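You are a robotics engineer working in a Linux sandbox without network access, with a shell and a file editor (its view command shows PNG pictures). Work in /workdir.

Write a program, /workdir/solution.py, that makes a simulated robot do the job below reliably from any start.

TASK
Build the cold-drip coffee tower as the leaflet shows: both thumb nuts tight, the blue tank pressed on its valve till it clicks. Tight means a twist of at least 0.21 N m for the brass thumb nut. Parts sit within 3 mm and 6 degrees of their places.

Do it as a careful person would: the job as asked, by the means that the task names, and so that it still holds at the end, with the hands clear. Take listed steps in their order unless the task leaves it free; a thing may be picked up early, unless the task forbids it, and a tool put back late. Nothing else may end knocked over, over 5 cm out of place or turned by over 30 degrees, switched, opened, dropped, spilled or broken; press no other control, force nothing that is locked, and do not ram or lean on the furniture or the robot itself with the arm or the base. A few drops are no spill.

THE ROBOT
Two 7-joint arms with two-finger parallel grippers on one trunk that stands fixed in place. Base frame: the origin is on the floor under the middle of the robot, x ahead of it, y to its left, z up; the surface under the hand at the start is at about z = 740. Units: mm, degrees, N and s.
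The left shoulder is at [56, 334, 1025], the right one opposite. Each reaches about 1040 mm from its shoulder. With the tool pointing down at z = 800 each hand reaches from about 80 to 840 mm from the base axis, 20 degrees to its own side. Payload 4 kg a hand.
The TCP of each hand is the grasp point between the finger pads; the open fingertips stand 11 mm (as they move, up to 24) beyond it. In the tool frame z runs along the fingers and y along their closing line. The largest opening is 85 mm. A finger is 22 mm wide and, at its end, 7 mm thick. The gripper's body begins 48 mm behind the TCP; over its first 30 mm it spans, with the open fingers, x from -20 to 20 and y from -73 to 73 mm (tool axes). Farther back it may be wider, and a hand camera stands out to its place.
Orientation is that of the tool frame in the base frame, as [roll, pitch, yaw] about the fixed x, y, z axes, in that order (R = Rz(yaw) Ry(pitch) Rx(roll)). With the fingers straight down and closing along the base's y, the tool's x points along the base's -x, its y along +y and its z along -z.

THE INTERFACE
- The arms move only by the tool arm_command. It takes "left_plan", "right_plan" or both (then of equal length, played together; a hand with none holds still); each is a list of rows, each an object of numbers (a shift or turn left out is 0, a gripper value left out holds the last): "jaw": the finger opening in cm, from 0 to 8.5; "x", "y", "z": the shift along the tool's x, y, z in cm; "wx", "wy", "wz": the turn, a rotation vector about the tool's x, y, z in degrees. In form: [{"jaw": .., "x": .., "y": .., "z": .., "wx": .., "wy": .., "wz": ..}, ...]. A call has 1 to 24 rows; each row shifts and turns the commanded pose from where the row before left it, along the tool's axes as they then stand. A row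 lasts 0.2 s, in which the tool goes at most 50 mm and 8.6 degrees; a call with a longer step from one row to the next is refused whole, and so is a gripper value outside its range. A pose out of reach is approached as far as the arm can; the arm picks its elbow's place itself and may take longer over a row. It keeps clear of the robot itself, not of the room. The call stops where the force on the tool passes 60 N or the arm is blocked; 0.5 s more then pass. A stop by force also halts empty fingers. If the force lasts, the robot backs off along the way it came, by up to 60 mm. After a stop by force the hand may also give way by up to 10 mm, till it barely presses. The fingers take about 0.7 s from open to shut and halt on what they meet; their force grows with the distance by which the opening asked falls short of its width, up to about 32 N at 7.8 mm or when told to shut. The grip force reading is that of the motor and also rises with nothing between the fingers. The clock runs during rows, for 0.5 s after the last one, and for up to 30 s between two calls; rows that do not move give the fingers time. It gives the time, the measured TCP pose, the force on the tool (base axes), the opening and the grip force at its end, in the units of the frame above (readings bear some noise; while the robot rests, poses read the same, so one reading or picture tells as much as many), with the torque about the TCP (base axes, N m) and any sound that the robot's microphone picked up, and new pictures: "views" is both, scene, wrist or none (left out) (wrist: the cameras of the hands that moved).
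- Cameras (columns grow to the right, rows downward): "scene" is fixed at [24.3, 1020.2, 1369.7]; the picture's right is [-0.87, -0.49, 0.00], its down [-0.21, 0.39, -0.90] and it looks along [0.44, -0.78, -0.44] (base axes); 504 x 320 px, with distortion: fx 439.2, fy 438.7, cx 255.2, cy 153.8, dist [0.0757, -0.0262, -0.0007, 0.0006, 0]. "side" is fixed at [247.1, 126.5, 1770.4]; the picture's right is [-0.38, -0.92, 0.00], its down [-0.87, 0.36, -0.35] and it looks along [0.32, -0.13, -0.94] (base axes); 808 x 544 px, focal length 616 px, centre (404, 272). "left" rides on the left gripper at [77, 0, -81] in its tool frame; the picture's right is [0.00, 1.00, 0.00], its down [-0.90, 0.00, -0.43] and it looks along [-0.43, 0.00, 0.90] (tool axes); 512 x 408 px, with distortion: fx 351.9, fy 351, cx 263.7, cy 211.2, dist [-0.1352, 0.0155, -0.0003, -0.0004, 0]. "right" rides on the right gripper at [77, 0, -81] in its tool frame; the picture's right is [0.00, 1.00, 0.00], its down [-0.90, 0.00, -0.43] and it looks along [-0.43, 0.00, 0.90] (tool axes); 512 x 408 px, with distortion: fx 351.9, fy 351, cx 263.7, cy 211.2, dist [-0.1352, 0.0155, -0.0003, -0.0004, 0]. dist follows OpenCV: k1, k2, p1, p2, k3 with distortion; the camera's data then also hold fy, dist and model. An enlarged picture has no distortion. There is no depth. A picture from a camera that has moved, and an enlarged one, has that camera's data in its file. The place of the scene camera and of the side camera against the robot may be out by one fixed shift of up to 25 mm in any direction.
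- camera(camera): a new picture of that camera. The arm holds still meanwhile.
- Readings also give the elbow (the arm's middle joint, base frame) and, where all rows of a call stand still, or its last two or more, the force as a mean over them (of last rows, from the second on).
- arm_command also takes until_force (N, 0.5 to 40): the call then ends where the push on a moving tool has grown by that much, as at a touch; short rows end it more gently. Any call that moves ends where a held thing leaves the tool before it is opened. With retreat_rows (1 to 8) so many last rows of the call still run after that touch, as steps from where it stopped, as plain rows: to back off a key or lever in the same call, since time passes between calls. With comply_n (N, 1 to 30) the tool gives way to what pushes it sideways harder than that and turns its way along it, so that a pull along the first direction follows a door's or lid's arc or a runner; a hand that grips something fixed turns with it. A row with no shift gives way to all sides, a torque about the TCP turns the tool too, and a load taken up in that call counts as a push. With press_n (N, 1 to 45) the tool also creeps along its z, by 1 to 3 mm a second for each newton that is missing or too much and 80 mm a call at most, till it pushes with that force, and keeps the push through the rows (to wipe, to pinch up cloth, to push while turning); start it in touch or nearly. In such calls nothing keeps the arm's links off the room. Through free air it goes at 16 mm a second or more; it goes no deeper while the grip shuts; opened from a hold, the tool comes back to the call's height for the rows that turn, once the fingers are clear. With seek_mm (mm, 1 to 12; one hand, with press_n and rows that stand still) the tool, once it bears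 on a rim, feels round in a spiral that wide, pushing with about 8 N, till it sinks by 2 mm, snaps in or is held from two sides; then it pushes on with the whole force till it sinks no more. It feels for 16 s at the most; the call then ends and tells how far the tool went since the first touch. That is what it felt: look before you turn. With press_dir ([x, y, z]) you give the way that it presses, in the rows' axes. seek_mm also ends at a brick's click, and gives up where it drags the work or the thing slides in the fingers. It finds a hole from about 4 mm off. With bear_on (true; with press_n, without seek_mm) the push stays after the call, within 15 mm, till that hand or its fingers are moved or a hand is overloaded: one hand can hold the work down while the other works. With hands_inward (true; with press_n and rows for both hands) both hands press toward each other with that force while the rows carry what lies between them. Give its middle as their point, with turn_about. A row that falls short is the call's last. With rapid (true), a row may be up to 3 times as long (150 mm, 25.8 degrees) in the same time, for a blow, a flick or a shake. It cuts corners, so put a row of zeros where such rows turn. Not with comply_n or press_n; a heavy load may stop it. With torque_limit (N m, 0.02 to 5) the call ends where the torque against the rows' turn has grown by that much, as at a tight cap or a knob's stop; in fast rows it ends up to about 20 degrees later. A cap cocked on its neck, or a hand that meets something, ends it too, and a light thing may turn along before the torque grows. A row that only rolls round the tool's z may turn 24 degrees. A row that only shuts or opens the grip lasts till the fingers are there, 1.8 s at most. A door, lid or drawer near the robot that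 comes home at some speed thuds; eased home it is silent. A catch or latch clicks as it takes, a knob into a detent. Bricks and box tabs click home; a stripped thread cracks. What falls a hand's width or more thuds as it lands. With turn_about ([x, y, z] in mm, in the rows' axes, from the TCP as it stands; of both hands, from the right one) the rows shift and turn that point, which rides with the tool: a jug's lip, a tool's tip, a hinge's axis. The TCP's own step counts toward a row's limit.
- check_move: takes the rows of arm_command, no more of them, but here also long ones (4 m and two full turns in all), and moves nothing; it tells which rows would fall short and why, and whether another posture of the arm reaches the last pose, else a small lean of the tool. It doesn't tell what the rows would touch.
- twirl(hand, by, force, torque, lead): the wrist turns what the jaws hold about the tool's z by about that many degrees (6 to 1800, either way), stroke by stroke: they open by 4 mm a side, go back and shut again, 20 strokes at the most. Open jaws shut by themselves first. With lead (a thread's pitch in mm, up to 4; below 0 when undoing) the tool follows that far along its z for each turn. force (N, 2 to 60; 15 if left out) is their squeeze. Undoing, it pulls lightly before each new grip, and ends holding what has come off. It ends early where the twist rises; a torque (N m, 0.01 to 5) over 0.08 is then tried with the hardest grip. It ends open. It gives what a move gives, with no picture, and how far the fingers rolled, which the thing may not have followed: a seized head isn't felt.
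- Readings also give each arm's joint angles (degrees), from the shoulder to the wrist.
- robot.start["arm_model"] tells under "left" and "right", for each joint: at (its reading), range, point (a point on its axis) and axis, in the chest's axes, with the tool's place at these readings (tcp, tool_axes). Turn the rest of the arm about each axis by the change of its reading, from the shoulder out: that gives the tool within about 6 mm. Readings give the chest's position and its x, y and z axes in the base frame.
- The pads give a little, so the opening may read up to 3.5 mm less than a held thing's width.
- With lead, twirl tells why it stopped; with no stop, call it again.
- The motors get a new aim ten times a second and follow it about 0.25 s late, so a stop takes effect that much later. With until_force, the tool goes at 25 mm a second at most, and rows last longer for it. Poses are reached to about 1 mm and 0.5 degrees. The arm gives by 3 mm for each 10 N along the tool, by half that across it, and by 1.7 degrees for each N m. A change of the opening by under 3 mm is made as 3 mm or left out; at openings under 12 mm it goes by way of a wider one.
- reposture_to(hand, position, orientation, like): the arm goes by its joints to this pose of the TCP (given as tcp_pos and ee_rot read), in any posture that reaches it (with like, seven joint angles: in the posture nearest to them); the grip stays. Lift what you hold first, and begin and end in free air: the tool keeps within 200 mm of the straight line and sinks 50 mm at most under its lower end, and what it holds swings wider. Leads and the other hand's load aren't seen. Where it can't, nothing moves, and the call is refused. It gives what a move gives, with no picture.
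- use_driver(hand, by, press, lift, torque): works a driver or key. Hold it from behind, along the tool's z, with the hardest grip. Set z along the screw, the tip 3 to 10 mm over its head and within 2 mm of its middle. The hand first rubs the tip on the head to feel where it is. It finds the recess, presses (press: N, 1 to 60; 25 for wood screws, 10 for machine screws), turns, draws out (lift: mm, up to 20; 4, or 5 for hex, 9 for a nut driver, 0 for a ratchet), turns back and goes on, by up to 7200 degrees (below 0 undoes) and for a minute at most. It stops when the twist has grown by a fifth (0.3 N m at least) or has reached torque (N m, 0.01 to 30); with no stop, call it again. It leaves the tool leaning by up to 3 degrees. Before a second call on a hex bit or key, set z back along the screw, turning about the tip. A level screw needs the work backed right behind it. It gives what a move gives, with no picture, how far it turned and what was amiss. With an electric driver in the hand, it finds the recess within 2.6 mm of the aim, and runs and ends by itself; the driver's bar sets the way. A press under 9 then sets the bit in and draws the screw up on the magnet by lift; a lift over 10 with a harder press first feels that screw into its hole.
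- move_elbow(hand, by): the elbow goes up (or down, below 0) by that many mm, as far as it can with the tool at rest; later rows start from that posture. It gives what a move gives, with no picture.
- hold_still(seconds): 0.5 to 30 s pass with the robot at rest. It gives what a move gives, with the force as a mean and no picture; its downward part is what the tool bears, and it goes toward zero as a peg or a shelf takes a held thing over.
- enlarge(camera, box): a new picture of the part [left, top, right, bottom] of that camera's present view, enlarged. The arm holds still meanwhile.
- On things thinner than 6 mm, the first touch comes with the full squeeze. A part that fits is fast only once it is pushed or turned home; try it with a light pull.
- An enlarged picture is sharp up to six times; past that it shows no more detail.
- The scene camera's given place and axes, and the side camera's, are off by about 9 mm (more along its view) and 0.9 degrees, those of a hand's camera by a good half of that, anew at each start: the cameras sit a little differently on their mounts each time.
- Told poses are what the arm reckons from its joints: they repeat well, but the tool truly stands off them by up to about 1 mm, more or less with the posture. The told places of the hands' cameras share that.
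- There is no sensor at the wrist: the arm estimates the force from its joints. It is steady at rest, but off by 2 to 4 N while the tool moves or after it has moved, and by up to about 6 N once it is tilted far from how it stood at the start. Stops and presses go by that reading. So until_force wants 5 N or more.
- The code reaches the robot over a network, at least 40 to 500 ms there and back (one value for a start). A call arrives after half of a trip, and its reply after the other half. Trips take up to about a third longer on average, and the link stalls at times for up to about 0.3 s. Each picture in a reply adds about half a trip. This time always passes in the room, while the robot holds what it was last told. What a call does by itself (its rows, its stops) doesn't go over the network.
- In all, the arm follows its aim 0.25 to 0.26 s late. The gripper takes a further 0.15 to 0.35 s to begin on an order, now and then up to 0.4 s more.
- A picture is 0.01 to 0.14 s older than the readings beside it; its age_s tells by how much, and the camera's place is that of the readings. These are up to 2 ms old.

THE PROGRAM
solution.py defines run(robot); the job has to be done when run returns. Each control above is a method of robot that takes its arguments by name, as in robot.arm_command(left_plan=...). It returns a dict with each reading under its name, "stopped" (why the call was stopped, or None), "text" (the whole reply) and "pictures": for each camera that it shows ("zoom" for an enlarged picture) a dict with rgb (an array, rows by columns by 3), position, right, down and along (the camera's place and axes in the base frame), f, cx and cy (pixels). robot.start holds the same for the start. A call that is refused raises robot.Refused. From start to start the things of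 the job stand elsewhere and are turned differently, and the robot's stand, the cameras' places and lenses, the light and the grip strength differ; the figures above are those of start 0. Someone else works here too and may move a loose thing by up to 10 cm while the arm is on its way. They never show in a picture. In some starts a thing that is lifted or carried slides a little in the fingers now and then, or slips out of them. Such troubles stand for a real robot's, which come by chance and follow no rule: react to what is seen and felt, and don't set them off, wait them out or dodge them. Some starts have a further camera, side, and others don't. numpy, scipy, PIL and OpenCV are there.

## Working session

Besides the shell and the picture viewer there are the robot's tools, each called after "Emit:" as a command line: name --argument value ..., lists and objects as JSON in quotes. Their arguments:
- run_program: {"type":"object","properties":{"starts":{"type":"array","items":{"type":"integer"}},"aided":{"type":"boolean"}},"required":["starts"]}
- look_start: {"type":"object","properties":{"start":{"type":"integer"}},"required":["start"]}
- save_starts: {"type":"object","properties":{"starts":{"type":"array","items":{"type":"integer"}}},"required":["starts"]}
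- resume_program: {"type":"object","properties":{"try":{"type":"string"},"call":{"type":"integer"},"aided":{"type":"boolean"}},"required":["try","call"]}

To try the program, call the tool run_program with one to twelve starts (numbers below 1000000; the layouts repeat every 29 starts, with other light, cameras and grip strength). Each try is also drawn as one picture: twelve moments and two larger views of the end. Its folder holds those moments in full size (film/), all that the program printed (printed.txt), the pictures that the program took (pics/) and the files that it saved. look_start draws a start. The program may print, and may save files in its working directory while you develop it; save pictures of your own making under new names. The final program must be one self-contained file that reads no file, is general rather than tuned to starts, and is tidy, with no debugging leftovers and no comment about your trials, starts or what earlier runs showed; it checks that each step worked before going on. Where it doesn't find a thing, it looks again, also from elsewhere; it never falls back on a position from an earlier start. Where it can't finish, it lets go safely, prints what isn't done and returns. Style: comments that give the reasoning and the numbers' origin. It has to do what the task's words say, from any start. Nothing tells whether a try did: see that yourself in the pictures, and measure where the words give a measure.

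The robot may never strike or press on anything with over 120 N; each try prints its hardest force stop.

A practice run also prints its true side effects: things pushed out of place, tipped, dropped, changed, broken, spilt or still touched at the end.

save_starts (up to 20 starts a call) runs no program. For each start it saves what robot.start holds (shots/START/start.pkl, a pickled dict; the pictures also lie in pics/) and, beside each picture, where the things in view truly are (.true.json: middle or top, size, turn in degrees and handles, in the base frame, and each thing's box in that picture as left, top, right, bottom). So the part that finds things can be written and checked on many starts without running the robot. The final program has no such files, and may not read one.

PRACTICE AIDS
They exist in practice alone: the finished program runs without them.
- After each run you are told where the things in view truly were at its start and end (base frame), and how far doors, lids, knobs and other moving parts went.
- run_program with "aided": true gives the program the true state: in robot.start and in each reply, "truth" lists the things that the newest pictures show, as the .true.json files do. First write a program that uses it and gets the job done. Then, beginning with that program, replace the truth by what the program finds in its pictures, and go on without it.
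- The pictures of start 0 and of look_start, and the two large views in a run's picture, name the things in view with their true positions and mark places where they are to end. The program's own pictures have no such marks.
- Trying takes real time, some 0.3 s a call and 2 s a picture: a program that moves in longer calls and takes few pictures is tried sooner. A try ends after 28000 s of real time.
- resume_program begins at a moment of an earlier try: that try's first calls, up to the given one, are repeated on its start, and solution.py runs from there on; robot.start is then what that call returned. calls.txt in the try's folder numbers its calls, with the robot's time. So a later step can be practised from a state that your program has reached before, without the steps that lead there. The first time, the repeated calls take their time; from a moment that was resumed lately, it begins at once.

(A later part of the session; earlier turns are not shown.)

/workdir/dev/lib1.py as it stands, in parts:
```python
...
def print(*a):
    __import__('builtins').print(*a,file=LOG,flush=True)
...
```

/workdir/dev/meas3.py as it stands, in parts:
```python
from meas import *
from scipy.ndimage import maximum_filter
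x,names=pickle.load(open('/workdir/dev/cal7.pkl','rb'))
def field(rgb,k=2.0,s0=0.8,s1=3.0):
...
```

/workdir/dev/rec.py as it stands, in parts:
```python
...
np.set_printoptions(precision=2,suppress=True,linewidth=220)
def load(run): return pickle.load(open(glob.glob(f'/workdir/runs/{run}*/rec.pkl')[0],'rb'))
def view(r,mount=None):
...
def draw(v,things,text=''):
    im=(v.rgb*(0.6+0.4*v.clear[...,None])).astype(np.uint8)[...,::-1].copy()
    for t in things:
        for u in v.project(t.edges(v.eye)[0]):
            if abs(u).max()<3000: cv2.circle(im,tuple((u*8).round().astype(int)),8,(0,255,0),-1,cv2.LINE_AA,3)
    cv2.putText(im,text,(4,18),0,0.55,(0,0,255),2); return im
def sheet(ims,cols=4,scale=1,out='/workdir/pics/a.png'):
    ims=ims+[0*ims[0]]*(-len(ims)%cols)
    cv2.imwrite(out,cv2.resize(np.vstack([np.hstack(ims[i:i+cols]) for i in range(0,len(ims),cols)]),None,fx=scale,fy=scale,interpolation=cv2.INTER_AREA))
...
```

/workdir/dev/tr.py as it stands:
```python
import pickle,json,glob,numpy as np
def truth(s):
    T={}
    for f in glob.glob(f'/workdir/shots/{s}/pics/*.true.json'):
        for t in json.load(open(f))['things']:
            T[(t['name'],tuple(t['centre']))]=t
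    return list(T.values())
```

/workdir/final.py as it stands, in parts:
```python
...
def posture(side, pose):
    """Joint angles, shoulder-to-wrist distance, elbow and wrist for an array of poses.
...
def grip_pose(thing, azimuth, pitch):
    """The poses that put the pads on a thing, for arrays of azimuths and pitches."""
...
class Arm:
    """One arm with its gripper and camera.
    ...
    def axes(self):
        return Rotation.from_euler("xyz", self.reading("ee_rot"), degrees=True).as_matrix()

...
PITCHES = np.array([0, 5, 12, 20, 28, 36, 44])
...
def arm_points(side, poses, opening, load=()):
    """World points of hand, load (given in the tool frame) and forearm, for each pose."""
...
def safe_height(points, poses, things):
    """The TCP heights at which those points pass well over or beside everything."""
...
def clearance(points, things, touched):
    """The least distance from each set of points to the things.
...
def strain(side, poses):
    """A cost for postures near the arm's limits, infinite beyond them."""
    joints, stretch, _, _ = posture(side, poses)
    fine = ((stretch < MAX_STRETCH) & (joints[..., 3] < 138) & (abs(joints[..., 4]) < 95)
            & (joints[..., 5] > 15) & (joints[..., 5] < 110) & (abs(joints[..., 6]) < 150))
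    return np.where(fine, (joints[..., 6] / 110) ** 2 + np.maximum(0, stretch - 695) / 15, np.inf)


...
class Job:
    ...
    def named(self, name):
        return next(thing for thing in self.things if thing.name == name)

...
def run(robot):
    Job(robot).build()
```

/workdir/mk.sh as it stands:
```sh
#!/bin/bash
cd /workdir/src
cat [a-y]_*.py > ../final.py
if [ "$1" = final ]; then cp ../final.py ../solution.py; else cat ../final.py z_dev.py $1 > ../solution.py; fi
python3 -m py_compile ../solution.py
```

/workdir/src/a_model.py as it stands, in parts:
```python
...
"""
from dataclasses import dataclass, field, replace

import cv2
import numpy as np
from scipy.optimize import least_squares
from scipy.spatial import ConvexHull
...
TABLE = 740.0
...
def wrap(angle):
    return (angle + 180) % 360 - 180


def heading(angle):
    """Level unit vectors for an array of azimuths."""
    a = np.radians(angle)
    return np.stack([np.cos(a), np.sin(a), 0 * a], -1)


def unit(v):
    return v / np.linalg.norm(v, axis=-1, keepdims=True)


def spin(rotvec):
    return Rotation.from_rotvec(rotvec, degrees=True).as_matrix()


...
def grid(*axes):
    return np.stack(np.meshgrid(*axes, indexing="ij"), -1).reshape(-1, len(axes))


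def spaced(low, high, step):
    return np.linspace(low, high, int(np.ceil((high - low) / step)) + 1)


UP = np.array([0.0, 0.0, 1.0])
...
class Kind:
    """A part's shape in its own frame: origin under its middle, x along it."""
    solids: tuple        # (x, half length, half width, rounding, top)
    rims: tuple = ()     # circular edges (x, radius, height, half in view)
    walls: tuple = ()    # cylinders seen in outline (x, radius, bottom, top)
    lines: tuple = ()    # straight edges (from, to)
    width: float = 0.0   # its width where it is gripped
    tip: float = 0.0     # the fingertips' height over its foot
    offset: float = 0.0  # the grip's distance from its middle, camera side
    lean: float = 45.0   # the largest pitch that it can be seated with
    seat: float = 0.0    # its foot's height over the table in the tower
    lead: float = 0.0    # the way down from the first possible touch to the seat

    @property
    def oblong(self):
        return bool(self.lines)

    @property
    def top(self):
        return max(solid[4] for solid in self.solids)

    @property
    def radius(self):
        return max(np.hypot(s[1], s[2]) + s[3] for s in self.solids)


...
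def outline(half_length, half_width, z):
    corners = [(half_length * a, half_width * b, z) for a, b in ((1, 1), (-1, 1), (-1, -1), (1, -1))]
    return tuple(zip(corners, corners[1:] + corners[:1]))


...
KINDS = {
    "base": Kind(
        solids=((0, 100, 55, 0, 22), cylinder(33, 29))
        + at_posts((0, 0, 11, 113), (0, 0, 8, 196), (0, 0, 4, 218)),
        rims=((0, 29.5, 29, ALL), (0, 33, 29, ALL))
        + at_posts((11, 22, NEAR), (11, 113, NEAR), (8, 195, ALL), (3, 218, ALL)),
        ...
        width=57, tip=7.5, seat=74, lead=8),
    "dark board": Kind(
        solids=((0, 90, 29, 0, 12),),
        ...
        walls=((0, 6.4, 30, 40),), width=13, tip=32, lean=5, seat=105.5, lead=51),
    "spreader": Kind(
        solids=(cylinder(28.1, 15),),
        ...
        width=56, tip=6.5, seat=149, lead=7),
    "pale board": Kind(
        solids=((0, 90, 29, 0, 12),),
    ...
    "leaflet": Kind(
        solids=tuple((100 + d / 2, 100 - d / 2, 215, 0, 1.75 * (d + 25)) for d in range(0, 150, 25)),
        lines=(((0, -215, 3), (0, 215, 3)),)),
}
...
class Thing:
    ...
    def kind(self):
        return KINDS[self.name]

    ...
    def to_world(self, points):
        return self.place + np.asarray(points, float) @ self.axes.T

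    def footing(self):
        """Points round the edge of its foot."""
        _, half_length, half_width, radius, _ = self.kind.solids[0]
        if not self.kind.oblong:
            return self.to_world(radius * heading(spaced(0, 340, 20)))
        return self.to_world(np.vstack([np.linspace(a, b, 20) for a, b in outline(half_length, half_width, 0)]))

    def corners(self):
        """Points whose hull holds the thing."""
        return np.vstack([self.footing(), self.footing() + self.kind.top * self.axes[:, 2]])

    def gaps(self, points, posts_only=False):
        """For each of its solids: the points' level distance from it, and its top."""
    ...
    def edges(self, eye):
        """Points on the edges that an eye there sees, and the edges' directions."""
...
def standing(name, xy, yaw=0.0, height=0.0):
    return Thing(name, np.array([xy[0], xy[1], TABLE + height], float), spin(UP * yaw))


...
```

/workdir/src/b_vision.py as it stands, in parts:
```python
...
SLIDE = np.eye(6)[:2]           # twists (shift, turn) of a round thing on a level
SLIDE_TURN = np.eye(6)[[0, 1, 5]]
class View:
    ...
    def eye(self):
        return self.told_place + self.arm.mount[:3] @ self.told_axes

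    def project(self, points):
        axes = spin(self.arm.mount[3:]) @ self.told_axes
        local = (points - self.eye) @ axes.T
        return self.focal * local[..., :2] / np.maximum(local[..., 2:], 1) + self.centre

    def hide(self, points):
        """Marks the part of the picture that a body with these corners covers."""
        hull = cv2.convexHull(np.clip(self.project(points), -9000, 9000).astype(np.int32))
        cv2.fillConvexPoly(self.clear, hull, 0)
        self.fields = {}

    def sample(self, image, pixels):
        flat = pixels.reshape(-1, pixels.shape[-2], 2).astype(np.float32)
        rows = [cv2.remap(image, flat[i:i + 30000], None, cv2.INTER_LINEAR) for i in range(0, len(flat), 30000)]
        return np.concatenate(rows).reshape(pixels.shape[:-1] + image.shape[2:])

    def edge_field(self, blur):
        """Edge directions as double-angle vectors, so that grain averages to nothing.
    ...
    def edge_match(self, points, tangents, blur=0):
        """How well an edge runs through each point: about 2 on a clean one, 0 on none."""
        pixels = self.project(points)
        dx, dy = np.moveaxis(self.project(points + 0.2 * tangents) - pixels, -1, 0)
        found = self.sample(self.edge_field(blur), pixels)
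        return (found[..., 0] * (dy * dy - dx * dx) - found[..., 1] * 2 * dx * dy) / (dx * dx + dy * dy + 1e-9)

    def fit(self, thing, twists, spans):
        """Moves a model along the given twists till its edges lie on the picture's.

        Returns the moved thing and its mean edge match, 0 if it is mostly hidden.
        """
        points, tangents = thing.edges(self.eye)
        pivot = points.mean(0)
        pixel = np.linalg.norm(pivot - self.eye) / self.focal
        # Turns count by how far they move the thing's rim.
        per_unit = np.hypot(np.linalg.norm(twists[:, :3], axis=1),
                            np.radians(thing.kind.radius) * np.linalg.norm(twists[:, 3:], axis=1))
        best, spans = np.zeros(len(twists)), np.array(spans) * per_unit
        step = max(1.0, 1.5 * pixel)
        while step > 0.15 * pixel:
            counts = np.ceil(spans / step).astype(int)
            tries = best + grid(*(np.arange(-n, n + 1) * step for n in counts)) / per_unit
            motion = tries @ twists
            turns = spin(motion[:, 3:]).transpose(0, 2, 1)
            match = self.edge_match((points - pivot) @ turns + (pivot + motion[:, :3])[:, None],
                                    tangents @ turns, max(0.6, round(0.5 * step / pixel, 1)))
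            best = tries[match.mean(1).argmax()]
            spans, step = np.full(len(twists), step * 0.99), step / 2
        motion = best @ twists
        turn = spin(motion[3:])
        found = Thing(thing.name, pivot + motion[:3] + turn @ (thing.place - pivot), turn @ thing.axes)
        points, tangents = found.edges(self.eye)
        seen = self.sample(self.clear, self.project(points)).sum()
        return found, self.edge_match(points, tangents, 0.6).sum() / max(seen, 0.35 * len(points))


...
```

View /workdir/pics/a.png

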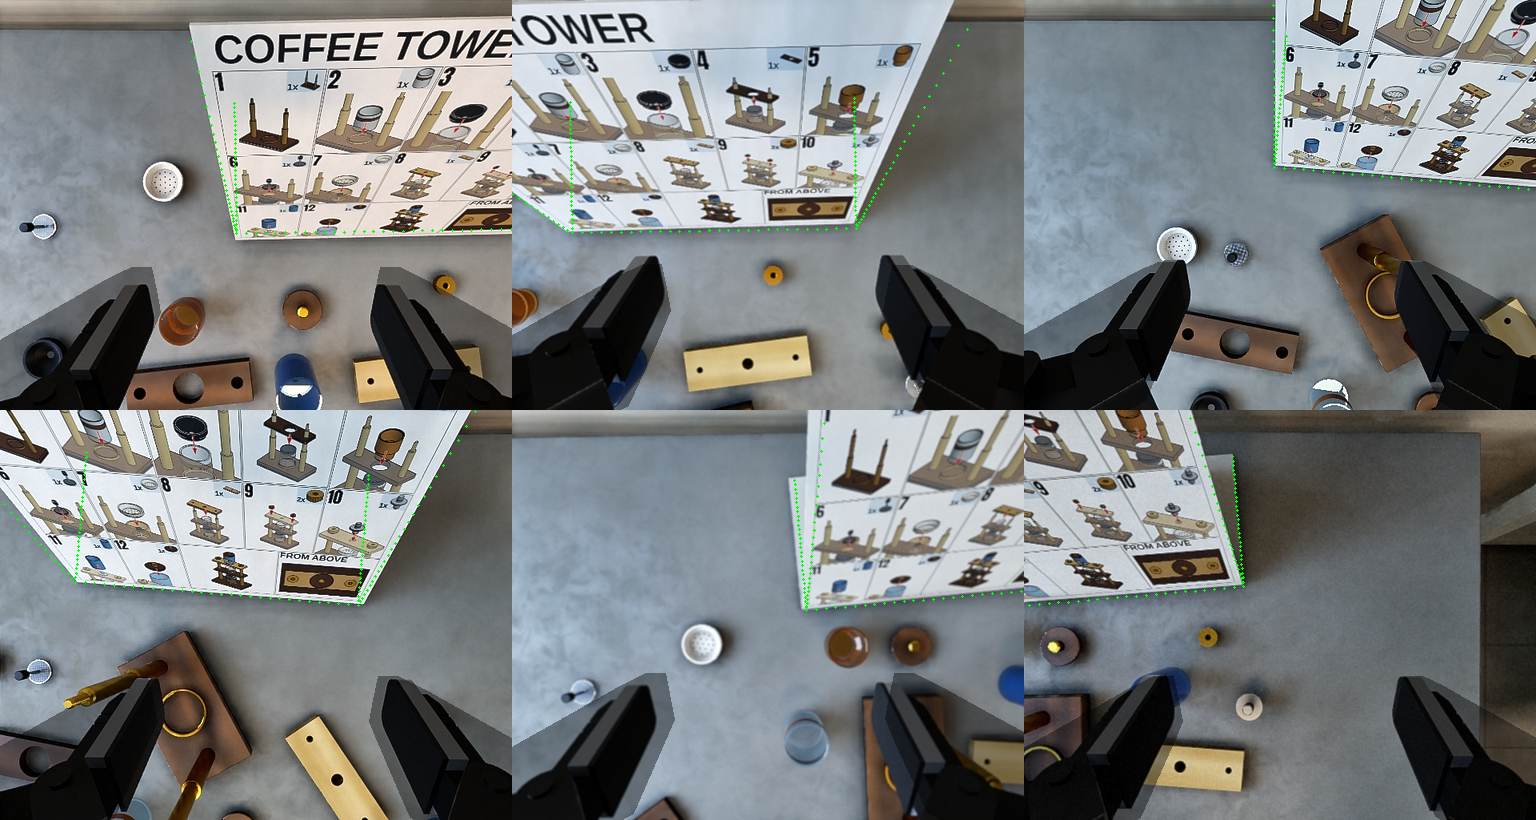

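```bash
cd /workdir && python3 - <<'E'
import re
p='src/a_model.py'; s=open(p).read()
s=s.replace('''    lines: tuple = ()    # straight edges (from, to)
''','''    lines: tuple = ()    # straight edges (from, to)
    face: tuple = ()     # a circle on which its colour shows (x, radius, height)
    tint: tuple = ()     # log ratios of that colour to the table's: green, red/green, blue/green
''')
F={'base':((0,21,22),(-0.8,0.39,-0.33)),'carafe':((0,14,3),(-0.15,-0.06,0.04)),'funnel':((0,14,6),(-1.6,0,0.07)),'dark board':((42,14,12),(-0.5,0.35,-0.3)),
'cup':((0,14,22),(-0.8,0.55,-0.78)),'filter':((0,13,3),(-0.2,-0.03,0.09)),'spreader':((0,21,10),(0.32,0.04,-0.03)),'pale board':((42,14,12),(0.45,0.13,-0.35)),
'nut':((0,9.5,14),(-0.1,0.3,-1.25)),'valve':((0,13,26),(0,0.05,-0.07)),'tank':((0,14,33),(-0.6,-0.52,0.42)),'lid':((0,19,12),(-0.8,0.4,-0.34)),'tube':((0,12,30),(0.4,0.13,-0.35))}
for n,(f,t) in F.items():
    s,k=re.subn(r'(    "%s": Kind\(\n)'%n, lambda m:m.group(1)+'        face=%s, tint=%s,\n'%(f,t), s); assert k==1
s=s.replace('''        solids=tuple((100 + d / 2, 100 - d / 2, 215, 0, 1.75 * (d + 25)) for d in range(0, 150, 25)),
        lines=(((0, -215, 3), (0, 215, 3)),)),''','''        solids=tuple((97 + d / 2, 97 - d / 2, 210, 0, 2 * d + 45) for d in range(0, 111, 22)),
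        lines=(((0, -210, 0), (0, 210, 0)), ((0, -210, 0), (100, -210, 198)), ((0, 210, 0), (100, 210, 198)))),''')
open(p,'w').write(s)
p='src/b_vision.py'; s=open(p).read()
s=s.replace('''    def fit(self, thing, twists, spans):''','''    def circle_match(self, radius):
        """For each pixel, how well an edge runs round it at that many pixels."""
        y, x = np.mgrid[-int(radius) - 1:int(radius) + 2, -int(radius) - 1:int(radius) + 2]
        squared = x * x + y * y + 1e-6
        ring = np.maximum(0, 1 - abs(np.sqrt(squared) - radius))
        return sum(cv2.filter2D(self.edge_field(0.6)[..., i], -1, ring * wave / squared / ring.sum())
                   for i, wave in enumerate((x * x - y * y, 2 * x * y)))

    def shows(self, points):
        """The share of the points that are in the picture and not hidden."""
        return self.sample(self.clear, self.project(points)).mean()

    def colour(self, points):
        """The median log colour of the points in view, as green, red/green, blue/green."""
        pixels = self.project(points)
        seen = self.sample(self.rgb, pixels)[self.sample(self.clear, pixels) > 0.99]
        if len(seen) < 4:
            return np.full(3, np.nan)
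        red, green, blue = np.median(np.log(seen + 12.0), 0)  # the 12 tames the grain in black
        return np.array([green, red - green, blue - green])

    def tint(self, thing):
        """A thing's colour against the table round it, which cancels exposure and cast."""
        x, radius, z = thing.kind.face
        out = thing.footing() - thing.place
        return (self.colour(thing.to_world([x, 0, z] + radius * heading(spaced(0, 345, 15))))
                - self.colour(thing.place + out + 22 * unit(out)))

    def fit(self, thing, twists, spans):''')
open(p,'w').write(s)
E
cat > src/e_find.py <<'E'


# ------------------------------------------------------------------ survey

CELL = 4.0  # the step of the search over the table
CELLS = np.stack(np.meshgrid(np.arange(240, 1100, CELL), np.arange(-760, 760, CELL), TABLE, indexing="ij"), -1)[:, :, 0]


def hide_thing(views, thing):
    for view in views:
        for corners in thing.bodies():
            view.hide(corners)


def tint_misfit(kind, tint):
    """How far a colour is from a kind's, in units of its spread over lights and views."""
    spread = np.array([0.25, 0.06, 0.08]) + 0.2 * np.abs(kind.tint)
    return np.linalg.norm((tint - kind.tint) / spread)


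def find_leaflet(views):
    """The leaflet stands at the back, facing the robot; it is found by its foot and sides."""
    points, tangents = standing("leaflet", (0, 0)).edges(np.zeros(3))
    places = grid(spaced(660, 1080, 7), spaced(-420, 420, 7), [0])
    best = -np.inf, None
    for yaw in spaced(-16, 16, 2):
        turn = spin(UP * yaw).T
        match = sum(view.edge_match(points[::2] @ turn + places[:, None], tangents[::2] @ turn, 2.5).mean(1)
                    for view in views if view.eye[0] > 650)
        best = max(best, (match.max(), standing("leaflet", places[match.argmax()], yaw)), key=lambda b: b[0])
    return best[1]


def likely_places(views, name, count):
    """Where the downward views agree on a circle like a kind's first rim."""
    _, radius, height, _ = KINDS[name].rims[0]
    votes, seen = 0, 0.7
    for view in views:
        pixels = view.project(CELLS + height * UP)
        match = view.circle_match(radius * view.focal / (view.eye[2] - TABLE - height))
        # The widening allows for the cameras' mounts, which are not yet known.
        votes = votes + view.sample(cv2.dilate(match, np.ones((9, 9))), pixels)
        seen = seen + view.sample(view.clear, pixels)
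    score = cv2.GaussianBlur(votes / seen, (0, 0), 1)
    peaks = np.flatnonzero(score == cv2.dilate(score, np.ones((9, 9))))
    return CELLS.reshape(-1, 3)[peaks[np.argsort(-score.flat[peaks])[:count]]]


def examine(views, thing):
    """Fits a thing in the views that show it; returns its likeness, by edges and colour, and the thing."""
    shares = np.array([view.shows(thing.edges(view.eye)[0]) for view in views])
    views = [views[i] for i in np.argsort(-shares)[:4] if shares[i] > 0.6]
    if views and thing.kind.oblong:
        thing = views[0].fit(thing, SLIDE_TURN, [8, 8, 90])[0]
    twists = SLIDE_TURN if thing.kind.oblong else SLIDE
    fits = [(view, *view.fit(thing, twists, [10, 10, 2][:len(twists)])) for view in views]
    tints = [tint for tint in (view.tint(found) for view, found, _ in fits) if np.isfinite(tint).all()]
    if not tints:
        return -np.inf, thing
    match = sum(match for *_, match in fits) / (len(fits) + 0.3)
    place = np.median([found.place for _, found, _ in fits], 0)
    return match - 0.15 * tint_misfit(thing.kind, np.median(tints, 0)), replace(thing, place=place)


def find_things(views, names, known):
    """The likeliest things of these names that overlap neither each other nor the known ones."""
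    sightings = [examine(views, standing(name, place))
                 for name in sorted(set(names)) for place in likely_places(views, name, 14)]
    names, found = list(names), []
    for likeness, thing in sorted(sightings, key=lambda s: -s[0]):
        if thing.name in names and likeness > 0.35 and not any(thing.overlaps(t) for t in known + found):
            names.remove(thing.name)
            found.append(thing)
    return found
E
python3 - <<'E'
p='/workdir/src/a_model.py'; s=open(p).read()
s=s.replace('''    def footing(self):
        """Points round the edge of its foot."""
        _, half_length, half_width, radius, _ = self.kind.solids[0]
        if not self.kind.oblong:
            return self.to_world(radius * heading(spaced(0, 340, 20)))
        return self.to_world(np.vstack([np.linspace(a, b, 20) for a, b in outline(half_length, half_width, 0)]))

    def corners(self):
        """Points whose hull holds the thing."""
        return np.vstack([self.footing(), self.footing() + self.kind.top * self.axes[:, 2]])
''','''    def footing(self, index=0):
        """Points round the foot of one of its solids."""
        x, half_length, half_width, radius, _ = self.kind.solids[index]
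        if radius:
            return self.to_world([x, 0, 0] + radius * heading(spaced(0, 340, 20)))
        sides = [np.linspace(a, b, 20) for a, b in outline(half_length, half_width, 0)]
        return self.to_world([x, 0, 0] + np.vstack(sides))

    def bodies(self):
        """For each of its solids, points whose hull holds it."""
        return [np.vstack([self.footing(i), self.footing(i) + solid[4] * self.axes[:, 2]])
                for i, solid in enumerate(self.kind.solids)]

    def corners(self):
        return np.vstack(self.bodies())

    def overlaps(self, other):
        return any(next(a.gaps(np.vstack([b.place, (b.place + 3 * b.footing()) / 4])))[0].min() <= 0
                   for a, b in ((self, other), (other, self)))
''')
open(p,'w').write(s)
E
./mk.sh; cat > dev/t4.py <<'E'
from rec import *
import time
from multiprocessing import Pool
runs=sorted(glob.glob('/workdir/runs/014_*'))+['/workdir/runs/'+r for r in ('013_start0','013_start3','013_start5','013_start11','012_start7')]
def one(run):
    R=pickle.load(open(run+'/rec.pkl','rb')); V=[view(r) for r in R['survey'][:12]]
    if len(V)==12 and '014' in run: V=V[:4]+V[6:10]
    V=V[:8]
    t0=time.time(); out=run.split('/')[-1]
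    L=S.find_leaflet(V); S.hide_thing(V,L); t1=time.time()
    log=[]; ex=S.examine
    def ex2(v,t):
        r=ex(v,t); log.append(r); return r
    S.examine=ex2
    B=S.find_things(V,['base'],[L]); S.hide_thing(V,B[0])
    names=[s[0] for s in S.STEPS]+['tube']
    F=B+S.find_things(V,names,[L]+B); S.examine=ex
    T=R['truth']; out+=f" t {t1-t0:.0f} {time.time()-t1:.0f} leaflet {L.place[:2].round()} {L.yaw:.0f}"
    if 'leaflet' in T: t=T['leaflet'][0]; out+=f" err {(L.to_world([96.5,0,0])-t['centre'])[:2].round()}"
    st=[]
    for n in set(names+['base']):
        if n=='tube':
            tb=[f for f in F if f.name==n]; out+=f" tube {[(f.place[:2].round(),round([s for s,t in log if t is f][0],2)) for f in tb]}"; true=[f.place for f in tb]
        else:
            true=[np.array(t['centre']) for t in T[n]]
            for t in T[n]:
                c=[f for f in F if f.name==n and np.linalg.norm((f.place-t['centre'])[:2])<14 and (not f.kind.oblong or abs(S.wrap(2*(f.yaw-t['yaw'])))<8)]
                if not c: out+=f" MISS {n}"
        g=[s for s,t in log if t.name==n and any(np.linalg.norm((t.place-c)[:2])<14 for c in true)]
        b=[s for s,t in log if t.name==n and not any(np.linalg.norm((t.place-c)[:2])<14 for c in true)]
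        st.append((n,min(g+[9]) if n=='nut' else max(g+[-9]),max(b+[-9])))
    return out,st
if __name__=='__main__':
    cv2.setNumThreads(1); A={}
    with Pool(2) as p:
        for out,st in p.imap(one,runs):
            print(out)
            for n,g,b in st: A.setdefault(n,[]).append((g,b))
    for n,a in A.items(): a=np.array(a); print(f'{n:11s} true',np.sort(a[:,0])[[0,1,len(a)//2]],'false',np.sort(a[:,1])[[-1,-2,len(a)//2]])
E
cd dev && time python3 t4.py
```

```text
014_start1 t 2 15 leaflet [ 919. -105.] -4 err [ 4. -1.] tube [(array([ 554., -438.]), np.float64(1.48))] MISS filter
014_start10 t 2 21 leaflet [800. -14.] -4 err [3. 0.] tube [(array([ 456., -374.]), np.float64(1.34))]
014_start12 t 1 17 leaflet [800.  -7.] -2 err [-3. -4.] tube [(array([ 445., -333.]), np.float64(1.39))] MISS filter
014_start13 t 2 22 leaflet [863. -14.] -4 err [-5. -2.] tube [(array([ 495., -329.]), np.float64(1.38))]
014_start14 t 2 19 leaflet [ 870. -119.] 2 err [10. -3.] tube [] MISS filter
014_start15 t 2 16 leaflet [863. -14.] 4 err [6. 1.] tube [] MISS filter
014_start16 t 2 15 leaflet [751. -35.] 2 err [7. 4.] tube []
014_start2 t 2 16 leaflet [ 814. -119.] 4 err [8. 1.] tube [(array([ 453., -328.]), np.float64(1.37))] MISS filter
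014_start4 t 2 18 leaflet [856.   0.] 10 err [10.  5.] MISS nut tube [(array([ 506., -375.]), np.float64(1.38))] MISS filter
014_start6 t 2 16 leaflet [821. -56.] -6 err [ 5. -1.] tube [] MISS filter
014_start8 t 2 19 leaflet [842.  28.] -6 err [ 1. -5.] tube [(array([ 497., -367.]), np.float64(1.3))] MISS filter
014_start9 t 2 18 leaflet [814.  84.] -6 err [-1. -0.] tube []
013_start0 t 2 16 leaflet [821.  56.] 2 err [ 3. -1.] tube [] MISS filter
013_start3 t 2 20 leaflet [919. 154.] 2 err [ 1. -1.] tube [] MISS filter
013_start5 t 2 21 leaflet [ 905. -203.] 4 err [-1. 11.] tube [(array([ 548., -471.]), np.float64(1.32))] MISS filter
013_start11 t 2 16 leaflet [821.  28.] -4 err [-4. -1.] tube [(array([ 499., -426.]), np.float64(1.39))] MISS filter
012_start7 t 2 16 leaflet [828. -77.] -2 err [-2. -1.] MISS nut tube [(array([ 447., -429.]), np.float64(1.43))]
carafe      true [0.7  0.82 0.91] false [0.44 0.24 0.1 ]
tank        true [0.93 0.93 1.07] false [0.36 0.32 0.27]
lid         true [0.75 0.87 1.13] false [0.6  0.53 0.43]
spreader    true [1.07 1.13 1.28] false [0.38 0.33 0.04]
valve       true [0.53 0.55 0.79] false [ 0.25  0.24 -0.02]
cup         true [0.69 0.73 0.79] false [ 0.36  0.23 -0.04]
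nut         true [-inf 0.98 1.25] false [ 0.37  0.31 -9.  ]
tube        true [-9.   -9.    1.32] false [0.58 0.55 0.17]
base        true [0.72 0.77 1.1 ] false [0.3  0.27 0.18]
pale board  true [1.45 1.77 2.09] false [0.7  0.66 0.46]
funnel      true [0.87 0.91 1.08] false [0.74 0.7  0.64]
filter      true [-9. -9. -9.] false [0.29 0.2  0.04]
dark board  true [1.2  1.44 1.66] false [ 0.25  0.14 -0.07]
real	2m49.981s
user	4m27.447s
sys	0m54.387s
```

```bash
cd /workdir/dev && cat > t5.py <<'E'
from rec import *
def views(run):
    R=load(run); V=[view(r) for r in R['survey'][:12]]
    if '014' in run: V=V[:4]+V[6:10]
    return R,V[:8]
if __name__=='__main__':
  ims=[]
  for run in ('014_start4','012_start7','013_start0','014_start14','014_start15','014_start16','014_start6','014_start9'):
    R,V=views(run); ims.append(draw(V[4],[],run)[:330])
  sheet(ims,4,0.95)
  for run in ('014_start4','014_start1','012_start7'):
    R,V=views(run)
    for n in ('filter','nut'):
        P=S.likely_places(V,n,60)
        for t in R['truth'][n]:
            d=np.linalg.norm((P-t['centre'])[:,:2],axis=1); print(run,n,t['centre'],d.argmin(),d.min().round(1),S.examine(V,S.standing(n,t['centre']))[0].round(2))
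E
python3 t5.py
```

```text
014_start4 filter [676.0, -52.0, 761.0] 2 8.9 1.07
014_start4 nut [470.0, -346.0, 747.0] 2 8.5 0.96
014_start4 nut [421.0, -366.0, 747.0] 0 9.2 1.22
014_start1 filter [930.0, 144.0, 761.0] 57 8.2 0.91
014_start1 nut [409.0, -104.0, 747.0] 0 7.0 1.26
014_start1 nut [444.0, -287.0, 747.0] 1 8.5 1.26
012_start7 filter [469.0, 215.0, 761.0] 1 5.1 1.17Traceback (most recent call last):
  File "/workdir/dev/t5.py", line 16, in <module>
    d=np.linalg.norm((P-t['centre'])[:,:2],axis=1); print(run,n,t['centre'],d.argmin(),d.min().round(1),S.examine(V,S.standing(n,t['centre']))[0].round(2))
                                                                                                        ^^^^^^^^^^^^^^^^^^^^^^^^^^^^^^^^^^^^^^^^^^^^^^^
AttributeError: 'float' object has no attribute 'round'
```

View /workdir/pics/a.png

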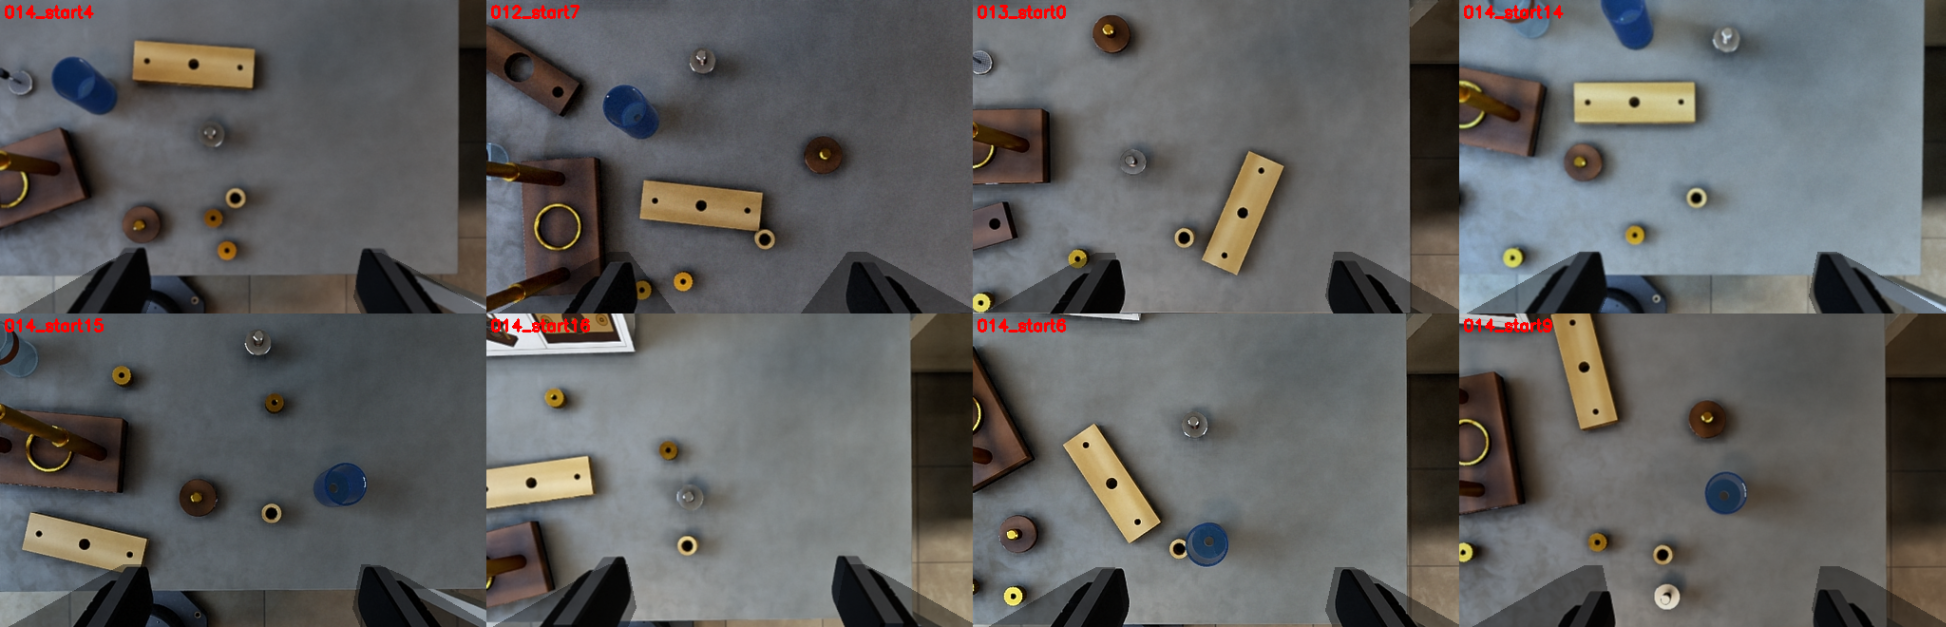

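```bash
cd /workdir/dev && sed -i "s#runs/{run}\*/rec.pkl#runs/{run}/rec.pkl#" rec.py && cat > t6.py <<'E'
from t5 import *
R,V=views('014_start4')
L=S.standing('leaflet',(856,0),10); t=R['truth']['base'][0]
S.hide_thing(V,L); S.hide_thing(V,S.standing('base',t['centre'],t['yaw']))
for n in ('filter','nut','tube'):
    P=S.likely_places(V,n,14); print(n,[(p[:2].astype(int).tolist(),round(float(S.examine(V,S.standing(n,p))[0]),2)) for p in P])
sheet([draw(v,[]) for v in V],4,0.7)
E
python3 t6.py
```

```text
filter [([536, 52], -inf), ([592, -120], -inf), ([900, -196], -inf), ([892, -132], -inf), ([860, 52], -inf), ([836, 200], -inf), ([500, 44], -inf), ([560, -20], -inf), ([872, -12], -inf), ([468, -36], -inf), ([524, -144], -inf), ([412, -584], -inf), ([392, 644], -inf), ([484, -84], -inf)]
nut [([596, -120], -inf), ([536, 56], -inf), ([896, -196], -inf), ([884, -128], -inf), ([832, 204], -inf), ([852, 60], -inf), ([568, -28], -inf), ([556, 0], -inf), ([428, -360], 1.23), ([864, -4], -inf), ([416, -576], -inf), ([476, -340], 0.96), ([528, -144], -inf), ([468, -44], -inf)]
tube [([892, -188], -inf), ([592, -116], -inf), ([532, 52], -inf), ([884, -136], -inf), ([832, 200], -inf), ([872, -72], -inf), ([852, 68], -inf), ([860, 4], -inf), ([416, -572], -inf), ([508, -376], 1.38), ([556, 0], -inf), ([400, 632], -inf), ([472, -52], -inf), ([552, 288], -0.11)]
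```

```bash
cd /workdir && python3 - <<'E'
p='/workdir/src/e_find.py'; s=open(p).read()
s=s.replace('''        votes = votes + view.sample(cv2.dilate(match, np.ones((9, 9))), pixels)
        seen = seen + view.sample(view.clear, pixels)
''','''        votes = votes + view.sample(cv2.dilate(match, np.ones((9, 9))) * view.clear, pixels)
        seen = seen + view.sample(view.clear, pixels)
''')
s=s.replace("likely_places(views, name, 14)]","likely_places(views, name, 8)]")
open(p,'w').write(s)
E
./mk.sh; cd dev; sed -i 's/^    return out,st/    rk=[(n,[int(np.argmin(np.linalg.norm((S.likely_places(V,n,30)-t["centre"])[:,:2],axis=1))) for t in T[n]]) for n in set(names) if n!="tube"]; out+=str([r for r in rk if max(r[1])>2]); return out,st/' t4.py; time python3 t4.py | sed 's/np.float64//; s/array//'
```

```text
Still running in the background as job /tmp/bash_jobs.1000/4939b5a154db (pid 2976).
```

```bash
cat /tmp/bash_jobs.1000/4939b5a154db/stdout /tmp/bash_jobs.1000/4939b5a154db/stderr | tail -30; top -bn1 | head -12
```

```text
top - 09:37:08 up  2:04,  0 users,  load average: 0.00, 0.40, 0.47
Tasks: 85 total, 1 running, 84 sleep, 0 d-sleep, 0 stopped, 0 zombie
%Cpu(s):  0.0 us,  0.0 sy,  0.0 ni,100.0 id,  0.0 wa,  0.0 hi,  0.0 si,  0.0 st 
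MiB Mem :   3984.7 total,   3466.7 free,    581.0 used,    122.2 buff/cache     
MiB Swap:      0.0 total,      0.0 free,      0.0 used.   3403.8 avail Mem 

  PID USER      PR  NI    VIRT    RES    SHR S  %CPU  %MEM     TIME+ COMMAND
    1 root      10 -10   65604  13432   9984 S   0.0   0.3   0:22.70 process_a+
    2 root      20   0       0      0      0 S   0.0   0.0   0:00.00 kthreadd
    3 root      20   0       0      0      0 S   0.0   0.0   0:00.00 pool_work+
    4 root       0 -20       0      0      0 I   0.0   0.0   0:00.00 kworker/R+
    5 root       0 -20       0      0      0 I   0.0   0.0   0:00.00 kworker/R+
```

```bash
kill -- -$(cat /tmp/bash_jobs.1000/4939b5a154db/pid); cd /workdir/dev; sed -i 's/^from multiprocessing import Pool/from multiprocessing import get_context; Pool=get_context("spawn").Pool; cv2.setNumThreads(1)/' t4.py; export OMP_NUM_THREADS=1 OPENBLAS_NUM_THREADS=1; time timeout 400 python3 -u t4.py 2>&1 | sed -u 's/np.float64//; s/array//'
```

```text
multiprocessing/resource_tracker.py:479: UserWarning: resource_tracker: There appear to be 6 leaked semaphore objects to clean up at shutdown: {'/mp-9s210pkl', '/mp-0nkj9ldt', '/mp-jf0lp0_u', '/mp-dp5e1u2u', '/mp-5q_4wa4j', '/mp-fp5736rd'}
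  warnings.warn(
real	6m40.044s
user	1m38.884s
sys	0m22.528s
```

```bash
cd /workdir/dev; cat > t7.py <<'E'
import t4,resource,faulthandler
faulthandler.dump_traceback_later(60,exit=True)
print(t4.one(t4.runs[0])[0]); print(resource.getrusage(resource.RUSAGE_SELF).ru_maxrss/1000)
E
timeout 100 python3 t7.py 2>&1 | tail -12; dmesg 2>/dev/null | tail -3; sed -n '/^    return\|rk=/p' t4.py
```

```text
014_start1 t 2 23 leaflet [ 919. -105.] -4 err [ 4. -1.] tube [(array([ 554., -438.]), np.float64(1.48))][('filter', [4])]
2101.0
    rk=[(n,[int(np.argmin(np.linalg.norm((S.likely_places(V,n,30)-t["centre"])[:,:2],axis=1))) for t in T[n]]) for n in set(names) if n!="tube"]; out+=str([r for r in rk if max(r[1])>2]); return out,st
```

```bash
cd /workdir && python3 - <<'E'
p='/workdir/src/b_vision.py'; s=open(p).read()
s=s.replace('''        step = max(1.0, 1.5 * pixel)
''','''        step = max(1.0, 1.5 * pixel, (np.prod(2 * spans) / 1500) ** (1 / len(spans)))
''')
open(p,'w').write(s)
E
./mk.sh; cd dev; export OMP_NUM_THREADS=1 OPENBLAS_NUM_THREADS=1; timeout 100 python3 t7.py 2>&1 | tail -2; time timeout 300 python3 -u t4.py 2>&1 | sed -u 's/np.float64//; s/array//'
```

```text
014_start1 t 2 10 leaflet [ 919. -105.] -4 err [ 4. -1.] tube [(array([ 554., -438.]), np.float64(1.48))][('filter', [4])]
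569.216
014_start1 t 2 10 leaflet [ 919. -105.] -4 err [ 4. -1.] tube [(([ 554., -438.]), (1.48))][('filter', [4])]
014_start10 t 2 10 leaflet [800. -14.] -4 err [3. 0.] tube [(([ 456., -374.]), (1.34))][('lid', [3])]
014_start12 t 2 10 leaflet [800.  -7.] -2 err [-3. -4.] tube [(([ 445., -333.]), (1.39))][('lid', [3])]
014_start13 t 2 10 leaflet [863. -14.] -4 err [-5. -2.] tube [(([ 495., -329.]), (1.38))][]
014_start14 t 2 10 leaflet [ 870. -119.] 2 err [10. -3.] MISS filter tube [(([ 506., -378.]), (1.28))][('filter', [15])]
014_start15 t 2 10 leaflet [863. -14.] 4 err [6. 1.] tube [(([ 503., -428.]), (1.42))][('filter', [5])]
014_start16 t 2 10 leaflet [751. -35.] 2 err [7. 4.] tube [(([ 457., -324.]), (1.31))][]
014_start2 t 2 10 leaflet [ 814. -119.] 4 err [8. 1.] tube [(([ 453., -328.]), (1.37))][]
014_start4 t 2 10 leaflet [856.   0.] 10 err [10.  5.] tube [(([ 506., -375.]), (1.38))][('funnel', [3])]
014_start6 t 2 10 leaflet [821. -56.] -6 err [ 5. -1.] tube [(([ 451., -333.]), (1.29))][]
014_start8 t 2 10 leaflet [842.  28.] -6 err [ 1. -5.] MISS filter tube [(([ 497., -367.]), (1.3))][('filter', [8])]
014_start9 t 2 10 leaflet [814.  84.] -6 err [-1. -0.] tube [(([ 443., -325.]), (1.32))][('pale board', [3])]
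013_start0 t 2 10 leaflet [821.  56.] 2 err [ 3. -1.] tube [(([ 447., -330.]), (1.39))][]
013_start3 t 2 10 leaflet [919. 154.] 2 err [ 1. -1.] MISS filter tube [(([ 550., -276.]), (1.19))][('filter', [28]), ('lid', [3])]
013_start5 t 2 10 leaflet [ 905. -203.] 4 err [-1. 11.] MISS filter tube [(([ 548., -471.]), (1.32))][('filter', [10])]
013_start11 t 2 10 leaflet [821.  28.] -4 err [-4. -1.] tube [(([ 499., -426.]), (1.39))][('filter', [5])]
012_start7 t 2 10 leaflet [828. -77.] -2 err [-2. -1.] tube [(([ 447., -429.]), (1.43))] MISS nut[('lid', [3])]
funnel      true [0.87 0.91 1.08] false [0.74 0.7  0.64]
filter      true [-9.   -9.    1.11] false [0.53 0.4  0.22]
cup         true [0.69 0.74 0.79] false [ 0.36  0.29 -0.03]
carafe      true [0.7  0.82 0.95] false [0.53 0.5  0.25]
spreader    true [1.07 1.13 1.28] false [0.56 0.39 0.3 ]
tube        true [1.19 1.28 1.37] false [0.79 0.69 0.39]
dark board  true [1.21 1.44 1.65] false [0.39 0.31 0.04]
valve       true [0.53 0.55 0.79] false [0.93 0.82 0.43]
pale board  true [1.46 1.77 2.09] false [0.71 0.66 0.46]
nut         true [0.96 0.98 1.26] false [0.43 0.41 0.32]
base        true [0.72 0.77 1.09] false [0.3  0.26 0.2 ]
tank        true [0.93 0.93 1.07] false [0.36 0.32 0.27]
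lid         true [0.75 0.87 1.13] false [0.8  0.6  0.43]
real	2m5.440s
user	3m37.298s
sys	0m15.809s
```

```bash
cd /workdir && python3 - <<'E'
p='/workdir/src/e_find.py'; s=open(p).read()
a=s.index('def likely_places'); b=s.index('def examine')
s=s[:a]+'''def likely_places(views, name, count):
    """Where the downward views agree on circles like a kind's first two rims."""
    votes, seen = 0, 1.0
    for view in views:
        for x, radius, height, _ in KINDS[name].rims[:2]:
            if x == 0:
                pixels = view.project(CELLS + height * UP)
                match = view.circle_match(radius * view.focal / (view.eye[2] - TABLE - height))
                # The widening allows for the cameras' mounts, which may not be known yet.
                votes = votes + view.sample(cv2.dilate(match, np.ones((7, 7))) * view.clear, pixels)
                seen = seen + view.sample(view.clear, pixels)
    score = cv2.GaussianBlur(votes / seen, (0, 0), 1)
    peaks = np.flatnonzero(score == cv2.dilate(score, np.ones((9, 9))))
    return CELLS.reshape(-1, 3)[peaks[np.argsort(-score.flat[peaks])[:count]]]


'''+s[b:]
a=s.index('def find_things')
s=s[:a]+'''def find_things(views, names, known):
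    """The likeliest choice of things of these names that overlap neither each other nor the known ones."""
    sightings = [examine(views, standing(name, place))
                 for name in sorted(set(names)) for place in likely_places(views, name, 8)]
    sightings = [(likeness - LIKELY, thing) for likeness, thing in sightings
                 if likeness > LIKELY and not any(thing.overlaps(other) for other in known)]
    if not sightings:
        return []
    gains, things = zip(*sightings)
    rules = [([thing.name == name for thing in things], names.count(name)) for name in set(names)]
    rules += [([thing in pair for thing in things], 1) for pair in combinations(things, 2) if Thing.overlaps(*pair)]
    members, limits = zip(*rules)
    choice = milp(-np.array(gains), integrality=1, bounds=(0, 1), constraints=(np.array(members, float), 0, limits))
    return [thing for thing, chosen in zip(things, choice.x) if chosen > 0.5]
'''
s=s.replace('''CELL = 4.0 ''','''LIKELY = 0.4  # the least likeness in a survey: a part that is there has 0.55 to 2
CELL = 4.0 ''')
open(p,'w').write(s)
p='/workdir/src/a_model.py'; s=open(p).read()
s=s.replace("from scipy.optimize import least_squares","from scipy.ndimage import maximum_filter\nfrom scipy.optimize import least_squares, milp").replace("from dataclasses import dataclass, field, replace\n","from dataclasses import dataclass, field, replace\nfrom itertools import combinations\n")
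open(p,'w').write(s)
p='/workdir/src/b_vision.py'; s=open(p).read()
a=s.index("        best, spans = np.zeros(len(twists))"); b=s.index("        turn = spin(motion[3:])")
s=s[:a]+'''        spans = np.array(spans) * per_unit

        def matches(tries, step):
            motion = (tries / per_unit) @ twists
            turns = spin(motion[:, 3:]).transpose(0, 2, 1)
            match = self.edge_match((points - pivot) @ turns + (pivot + motion[:, :3])[:, None],
                                    tangents @ turns, max(0.6, round(0.5 * step / pixel, 1)))
            return match.mean(1)

        # A coarse search, whose best few peaks and the first guess are each refined.
        step = max(1.0, 1.5 * pixel, (np.prod(2 * spans) / 1500) ** (1 / len(spans)))
        ticks = [np.arange(-n, n + 1) * step for n in np.ceil(spans / step)]
        tries = grid(*ticks)
        score = matches(tries, step)
        peaks = np.flatnonzero(score == maximum_filter(score.reshape([len(t) for t in ticks]), 3).ravel())
        best = np.vstack([0 * spans, tries[peaks[np.argsort(-score[peaks])[:3]]]])
        while step > 0.3 * pixel:
            step /= 2
            tries = best[:, None] + grid(*[[-step, 0, step]] * len(spans))
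            score = matches(np.vstack(tries), step).reshape(len(best), -1)
            best = tries[np.arange(len(best)), score.argmax(1)]
        motion = best[(score.max(1) - 0.1 * np.linalg.norm(best / spans.max(), axis=1)).argmax()] / per_unit @ twists
'''+s[b:]
open(p,'w').write(s)
E
./mk.sh; cd dev; export OMP_NUM_THREADS=1 OPENBLAS_NUM_THREADS=1; time timeout 400 python3 -u t4.py 2>&1 | sed -u 's/np.float64//; s/array//; s/leaflet.*err//'
```

```text
014_start1 t 2 11  [ 4. -1.] tube [(([ 554., -438.]), (1.48))][]
014_start10 t 2 11  [3. 0.] tube [(([ 456., -374.]), (1.34))][]
014_start12 t 2 11  [-3. -4.] tube [(([ 445., -333.]), (1.39))][]
014_start13 t 2 11  [-5. -2.] tube [(([ 495., -328.]), (1.39))][]
014_start14 t 2 11  [10. -3.] tube [(([ 506., -378.]), (1.28))][]
014_start15 t 2 11  [6. 1.] tube [(([ 503., -428.]), (1.42))][]
014_start16 t 2 11  [7. 4.] tube [(([ 457., -324.]), (1.31))][]
014_start2 t 2 11  [8. 1.] tube [(([ 453., -328.]), (1.37))][]
014_start4 t 2 11  [10.  5.] tube [(([ 506., -375.]), (1.38))][('funnel', [4])]
014_start6 t 2 11  [ 5. -1.] tube [(([ 451., -333.]), (1.29))][]
014_start8 t 2 11  [ 1. -5.] tube [(([ 497., -367.]), (1.3))][]
014_start9 t 2 10  [-1. -0.] tube [(([ 443., -325.]), (1.32))][('pale board', [3])]
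013_start0 t 2 11  [ 3. -1.] tube [(([ 447., -330.]), (1.39))][]
013_start3 t 2 11  [ 1. -1.] tube [(([ 550., -276.]), (1.19))][]
013_start5 t 2 11  [-1. 11.] tube [(([ 548., -471.]), (1.32))][]
013_start11 t 2 11  [-4. -1.] tube [(([ 499., -426.]), (1.39))][('funnel', [3])]
012_start7 t 2 10  [-2. -1.] MISS nut tube [(([ 447., -429.]), (1.43))][]
dark board  true [1.21 1.44 1.65] false [ 0.39  0.31 -0.03]
valve       true [0.53 0.55 0.79] false [0.94 0.92 0.75]
pale board  true [1.46 1.77 2.09] false [0.71 0.66 0.46]
nut         true [0.96 0.98 1.26] false [0.42 0.41 0.31]
tank        true [0.93 0.93 1.07] false [0.36 0.32 0.27]
tube        true [1.19 1.28 1.37] false [0.79 0.77 0.64]
base        true [0.72 0.77 1.09] false [0.3  0.27 0.14]
lid         true [0.75 0.88 1.13] false [0.93 0.93 0.8 ]
spreader    true [1.07 1.13 1.28] false [0.54 0.43 0.33]
carafe      true [0.7  0.82 0.95] false [0.44 0.42 0.23]
funnel      true [0.87 0.91 1.08] false [0.7  0.69 0.64]
cup         true [0.69 0.74 0.79] false [ 0.36  0.31 -0.03]
filter      true [1.03 1.04 1.11] false [0.64 0.6  0.47]
real	2m20.769s
user	4m8.475s
sys	0m14.749s
```

```bash
cd /workdir/dev && cat > sim.py <<'E'
"""offline planner test"""
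from rec import *
from tr import truth
import time
short=lambda n:{'dark shelf board':'dark board','pale shelf board':'pale board'}.get(n,n.split()[-1])
TUBE={1:(554,-438),10:(456,-374),12:(445,-333),13:(495,-328),14:(506,-378),15:(503,-428),16:(457,-324),2:(453,-328),4:(506,-375),6:(451,-333),8:(497,-367),9:(443,-325),0:(447,-330),3:(550,-276),5:(548,-471),11:(499,-426),7:(447,-429)}
LEAF={1:(915,-104,-4),10:(797,-14,-4),12:(803,-3,-2),13:(868,-12,-4),14:(860,-116,2),15:(857,-15,4),16:(744,-39,2),2:(806,-120,4),4:(846,-5,10),6:(816,-55,-6),8:(841,33,-6),9:(815,84,-6),0:(818,57,2),3:(918,155,2),5:(906,-214,4),11:(825,29,-4),7:(830,-76,-2)}
class A:
    def __init__(s,side): s.side=side; s.name='LR'[side<0]; s.load=None
    bearing=S.Arm.bearing
def layout(s):
    T=[]
    for t in truth(s):
        n=short(t['name'])
        if n in S.KINDS and n!='leaflet' and not any(o.name==n and np.linalg.norm((o.place-t['centre'])[:2])<5 for o in T): T.append(S.standing(n,t['centre'],t['yaw'] if S.KINDS[n].oblong else 0))
    if s in TUBE: T+=[S.standing('tube',TUBE[s]),S.standing('leaflet',LEAF[s][:2],LEAF[s][2])]
    return T
def job(T):
    j=S.Job.__new__(S.Job); j.arms=[A(1),A(-1)]; j.things=T; j.tower=[]
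    j.area=S.ConvexHull(np.vstack([t.footing()[:,:2] for t in T if t.name!='leaflet'])).equations
    return j
E
cat > t8.py <<'E'
from sim import *
j=job(layout(3)); b=j.base
j.things.remove(j.named('pale board'))
for arm in j.arms:
    az=S.wrap(b.yaw+np.arange(0,360,7.5)); P=S.grip_pose(b,az[None],S.PITCHES[:3,None]).reshape(-1,5)
    st=S.strain(arm.side,P); pts=S.arm_points(arm.side,P,82); room=S.clearance(pts,j.things,(b,)); room0=S.clearance(pts,[b],(b,))
    Q=P.copy(); Q[:,2]=S.safe_height(pts,P,j.things); s2=S.posture(arm.side,Q)[1]
    for i in np.flatnonzero((room0>0)&np.isfinite(st)): print(arm.name,P[i,3:],room0[i].round(1),room[i].round(1),Q[i,2].round(),s2[i].round())
E
python3 t8.py
```

```text
L [-47.5   0. ] 0.9 0.9 936.0 730.0
L [-40.   0.] 6.5 6.5 980.0 744.0
L [-32.5   0. ] 2.3 2.3 984.0 745.0
L [12.5  0. ] 2.3 2.3 984.0 745.0
L [20.  0.] 6.5 6.5 980.0 744.0
L [27.5  0. ] 0.9 0.9 936.0 730.0
L [-167.5    0. ] 2.3 2.3 984.0 745.0
L [-160.    0.] 6.5 6.5 980.0 744.0
L [-152.5    0. ] 0.9 0.9 936.0 730.0
L [-47.5   5. ] 0.5 0.5 944.0 708.0
L [-40.   5.] 1.7 1.7 980.0 719.0
L [20.  5.] 1.7 1.7 980.0 725.0
L [27.5  5. ] 0.5 0.5 944.0 715.0
L [-160.    5.] 1.7 1.7 980.0 762.0
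L [-152.5    5. ] 0.5 0.5 944.0 748.0
R [20.  5.] 1.7 1.7 980.0 767.0
R [27.5  5. ] 0.5 0.5 944.0 755.0
```

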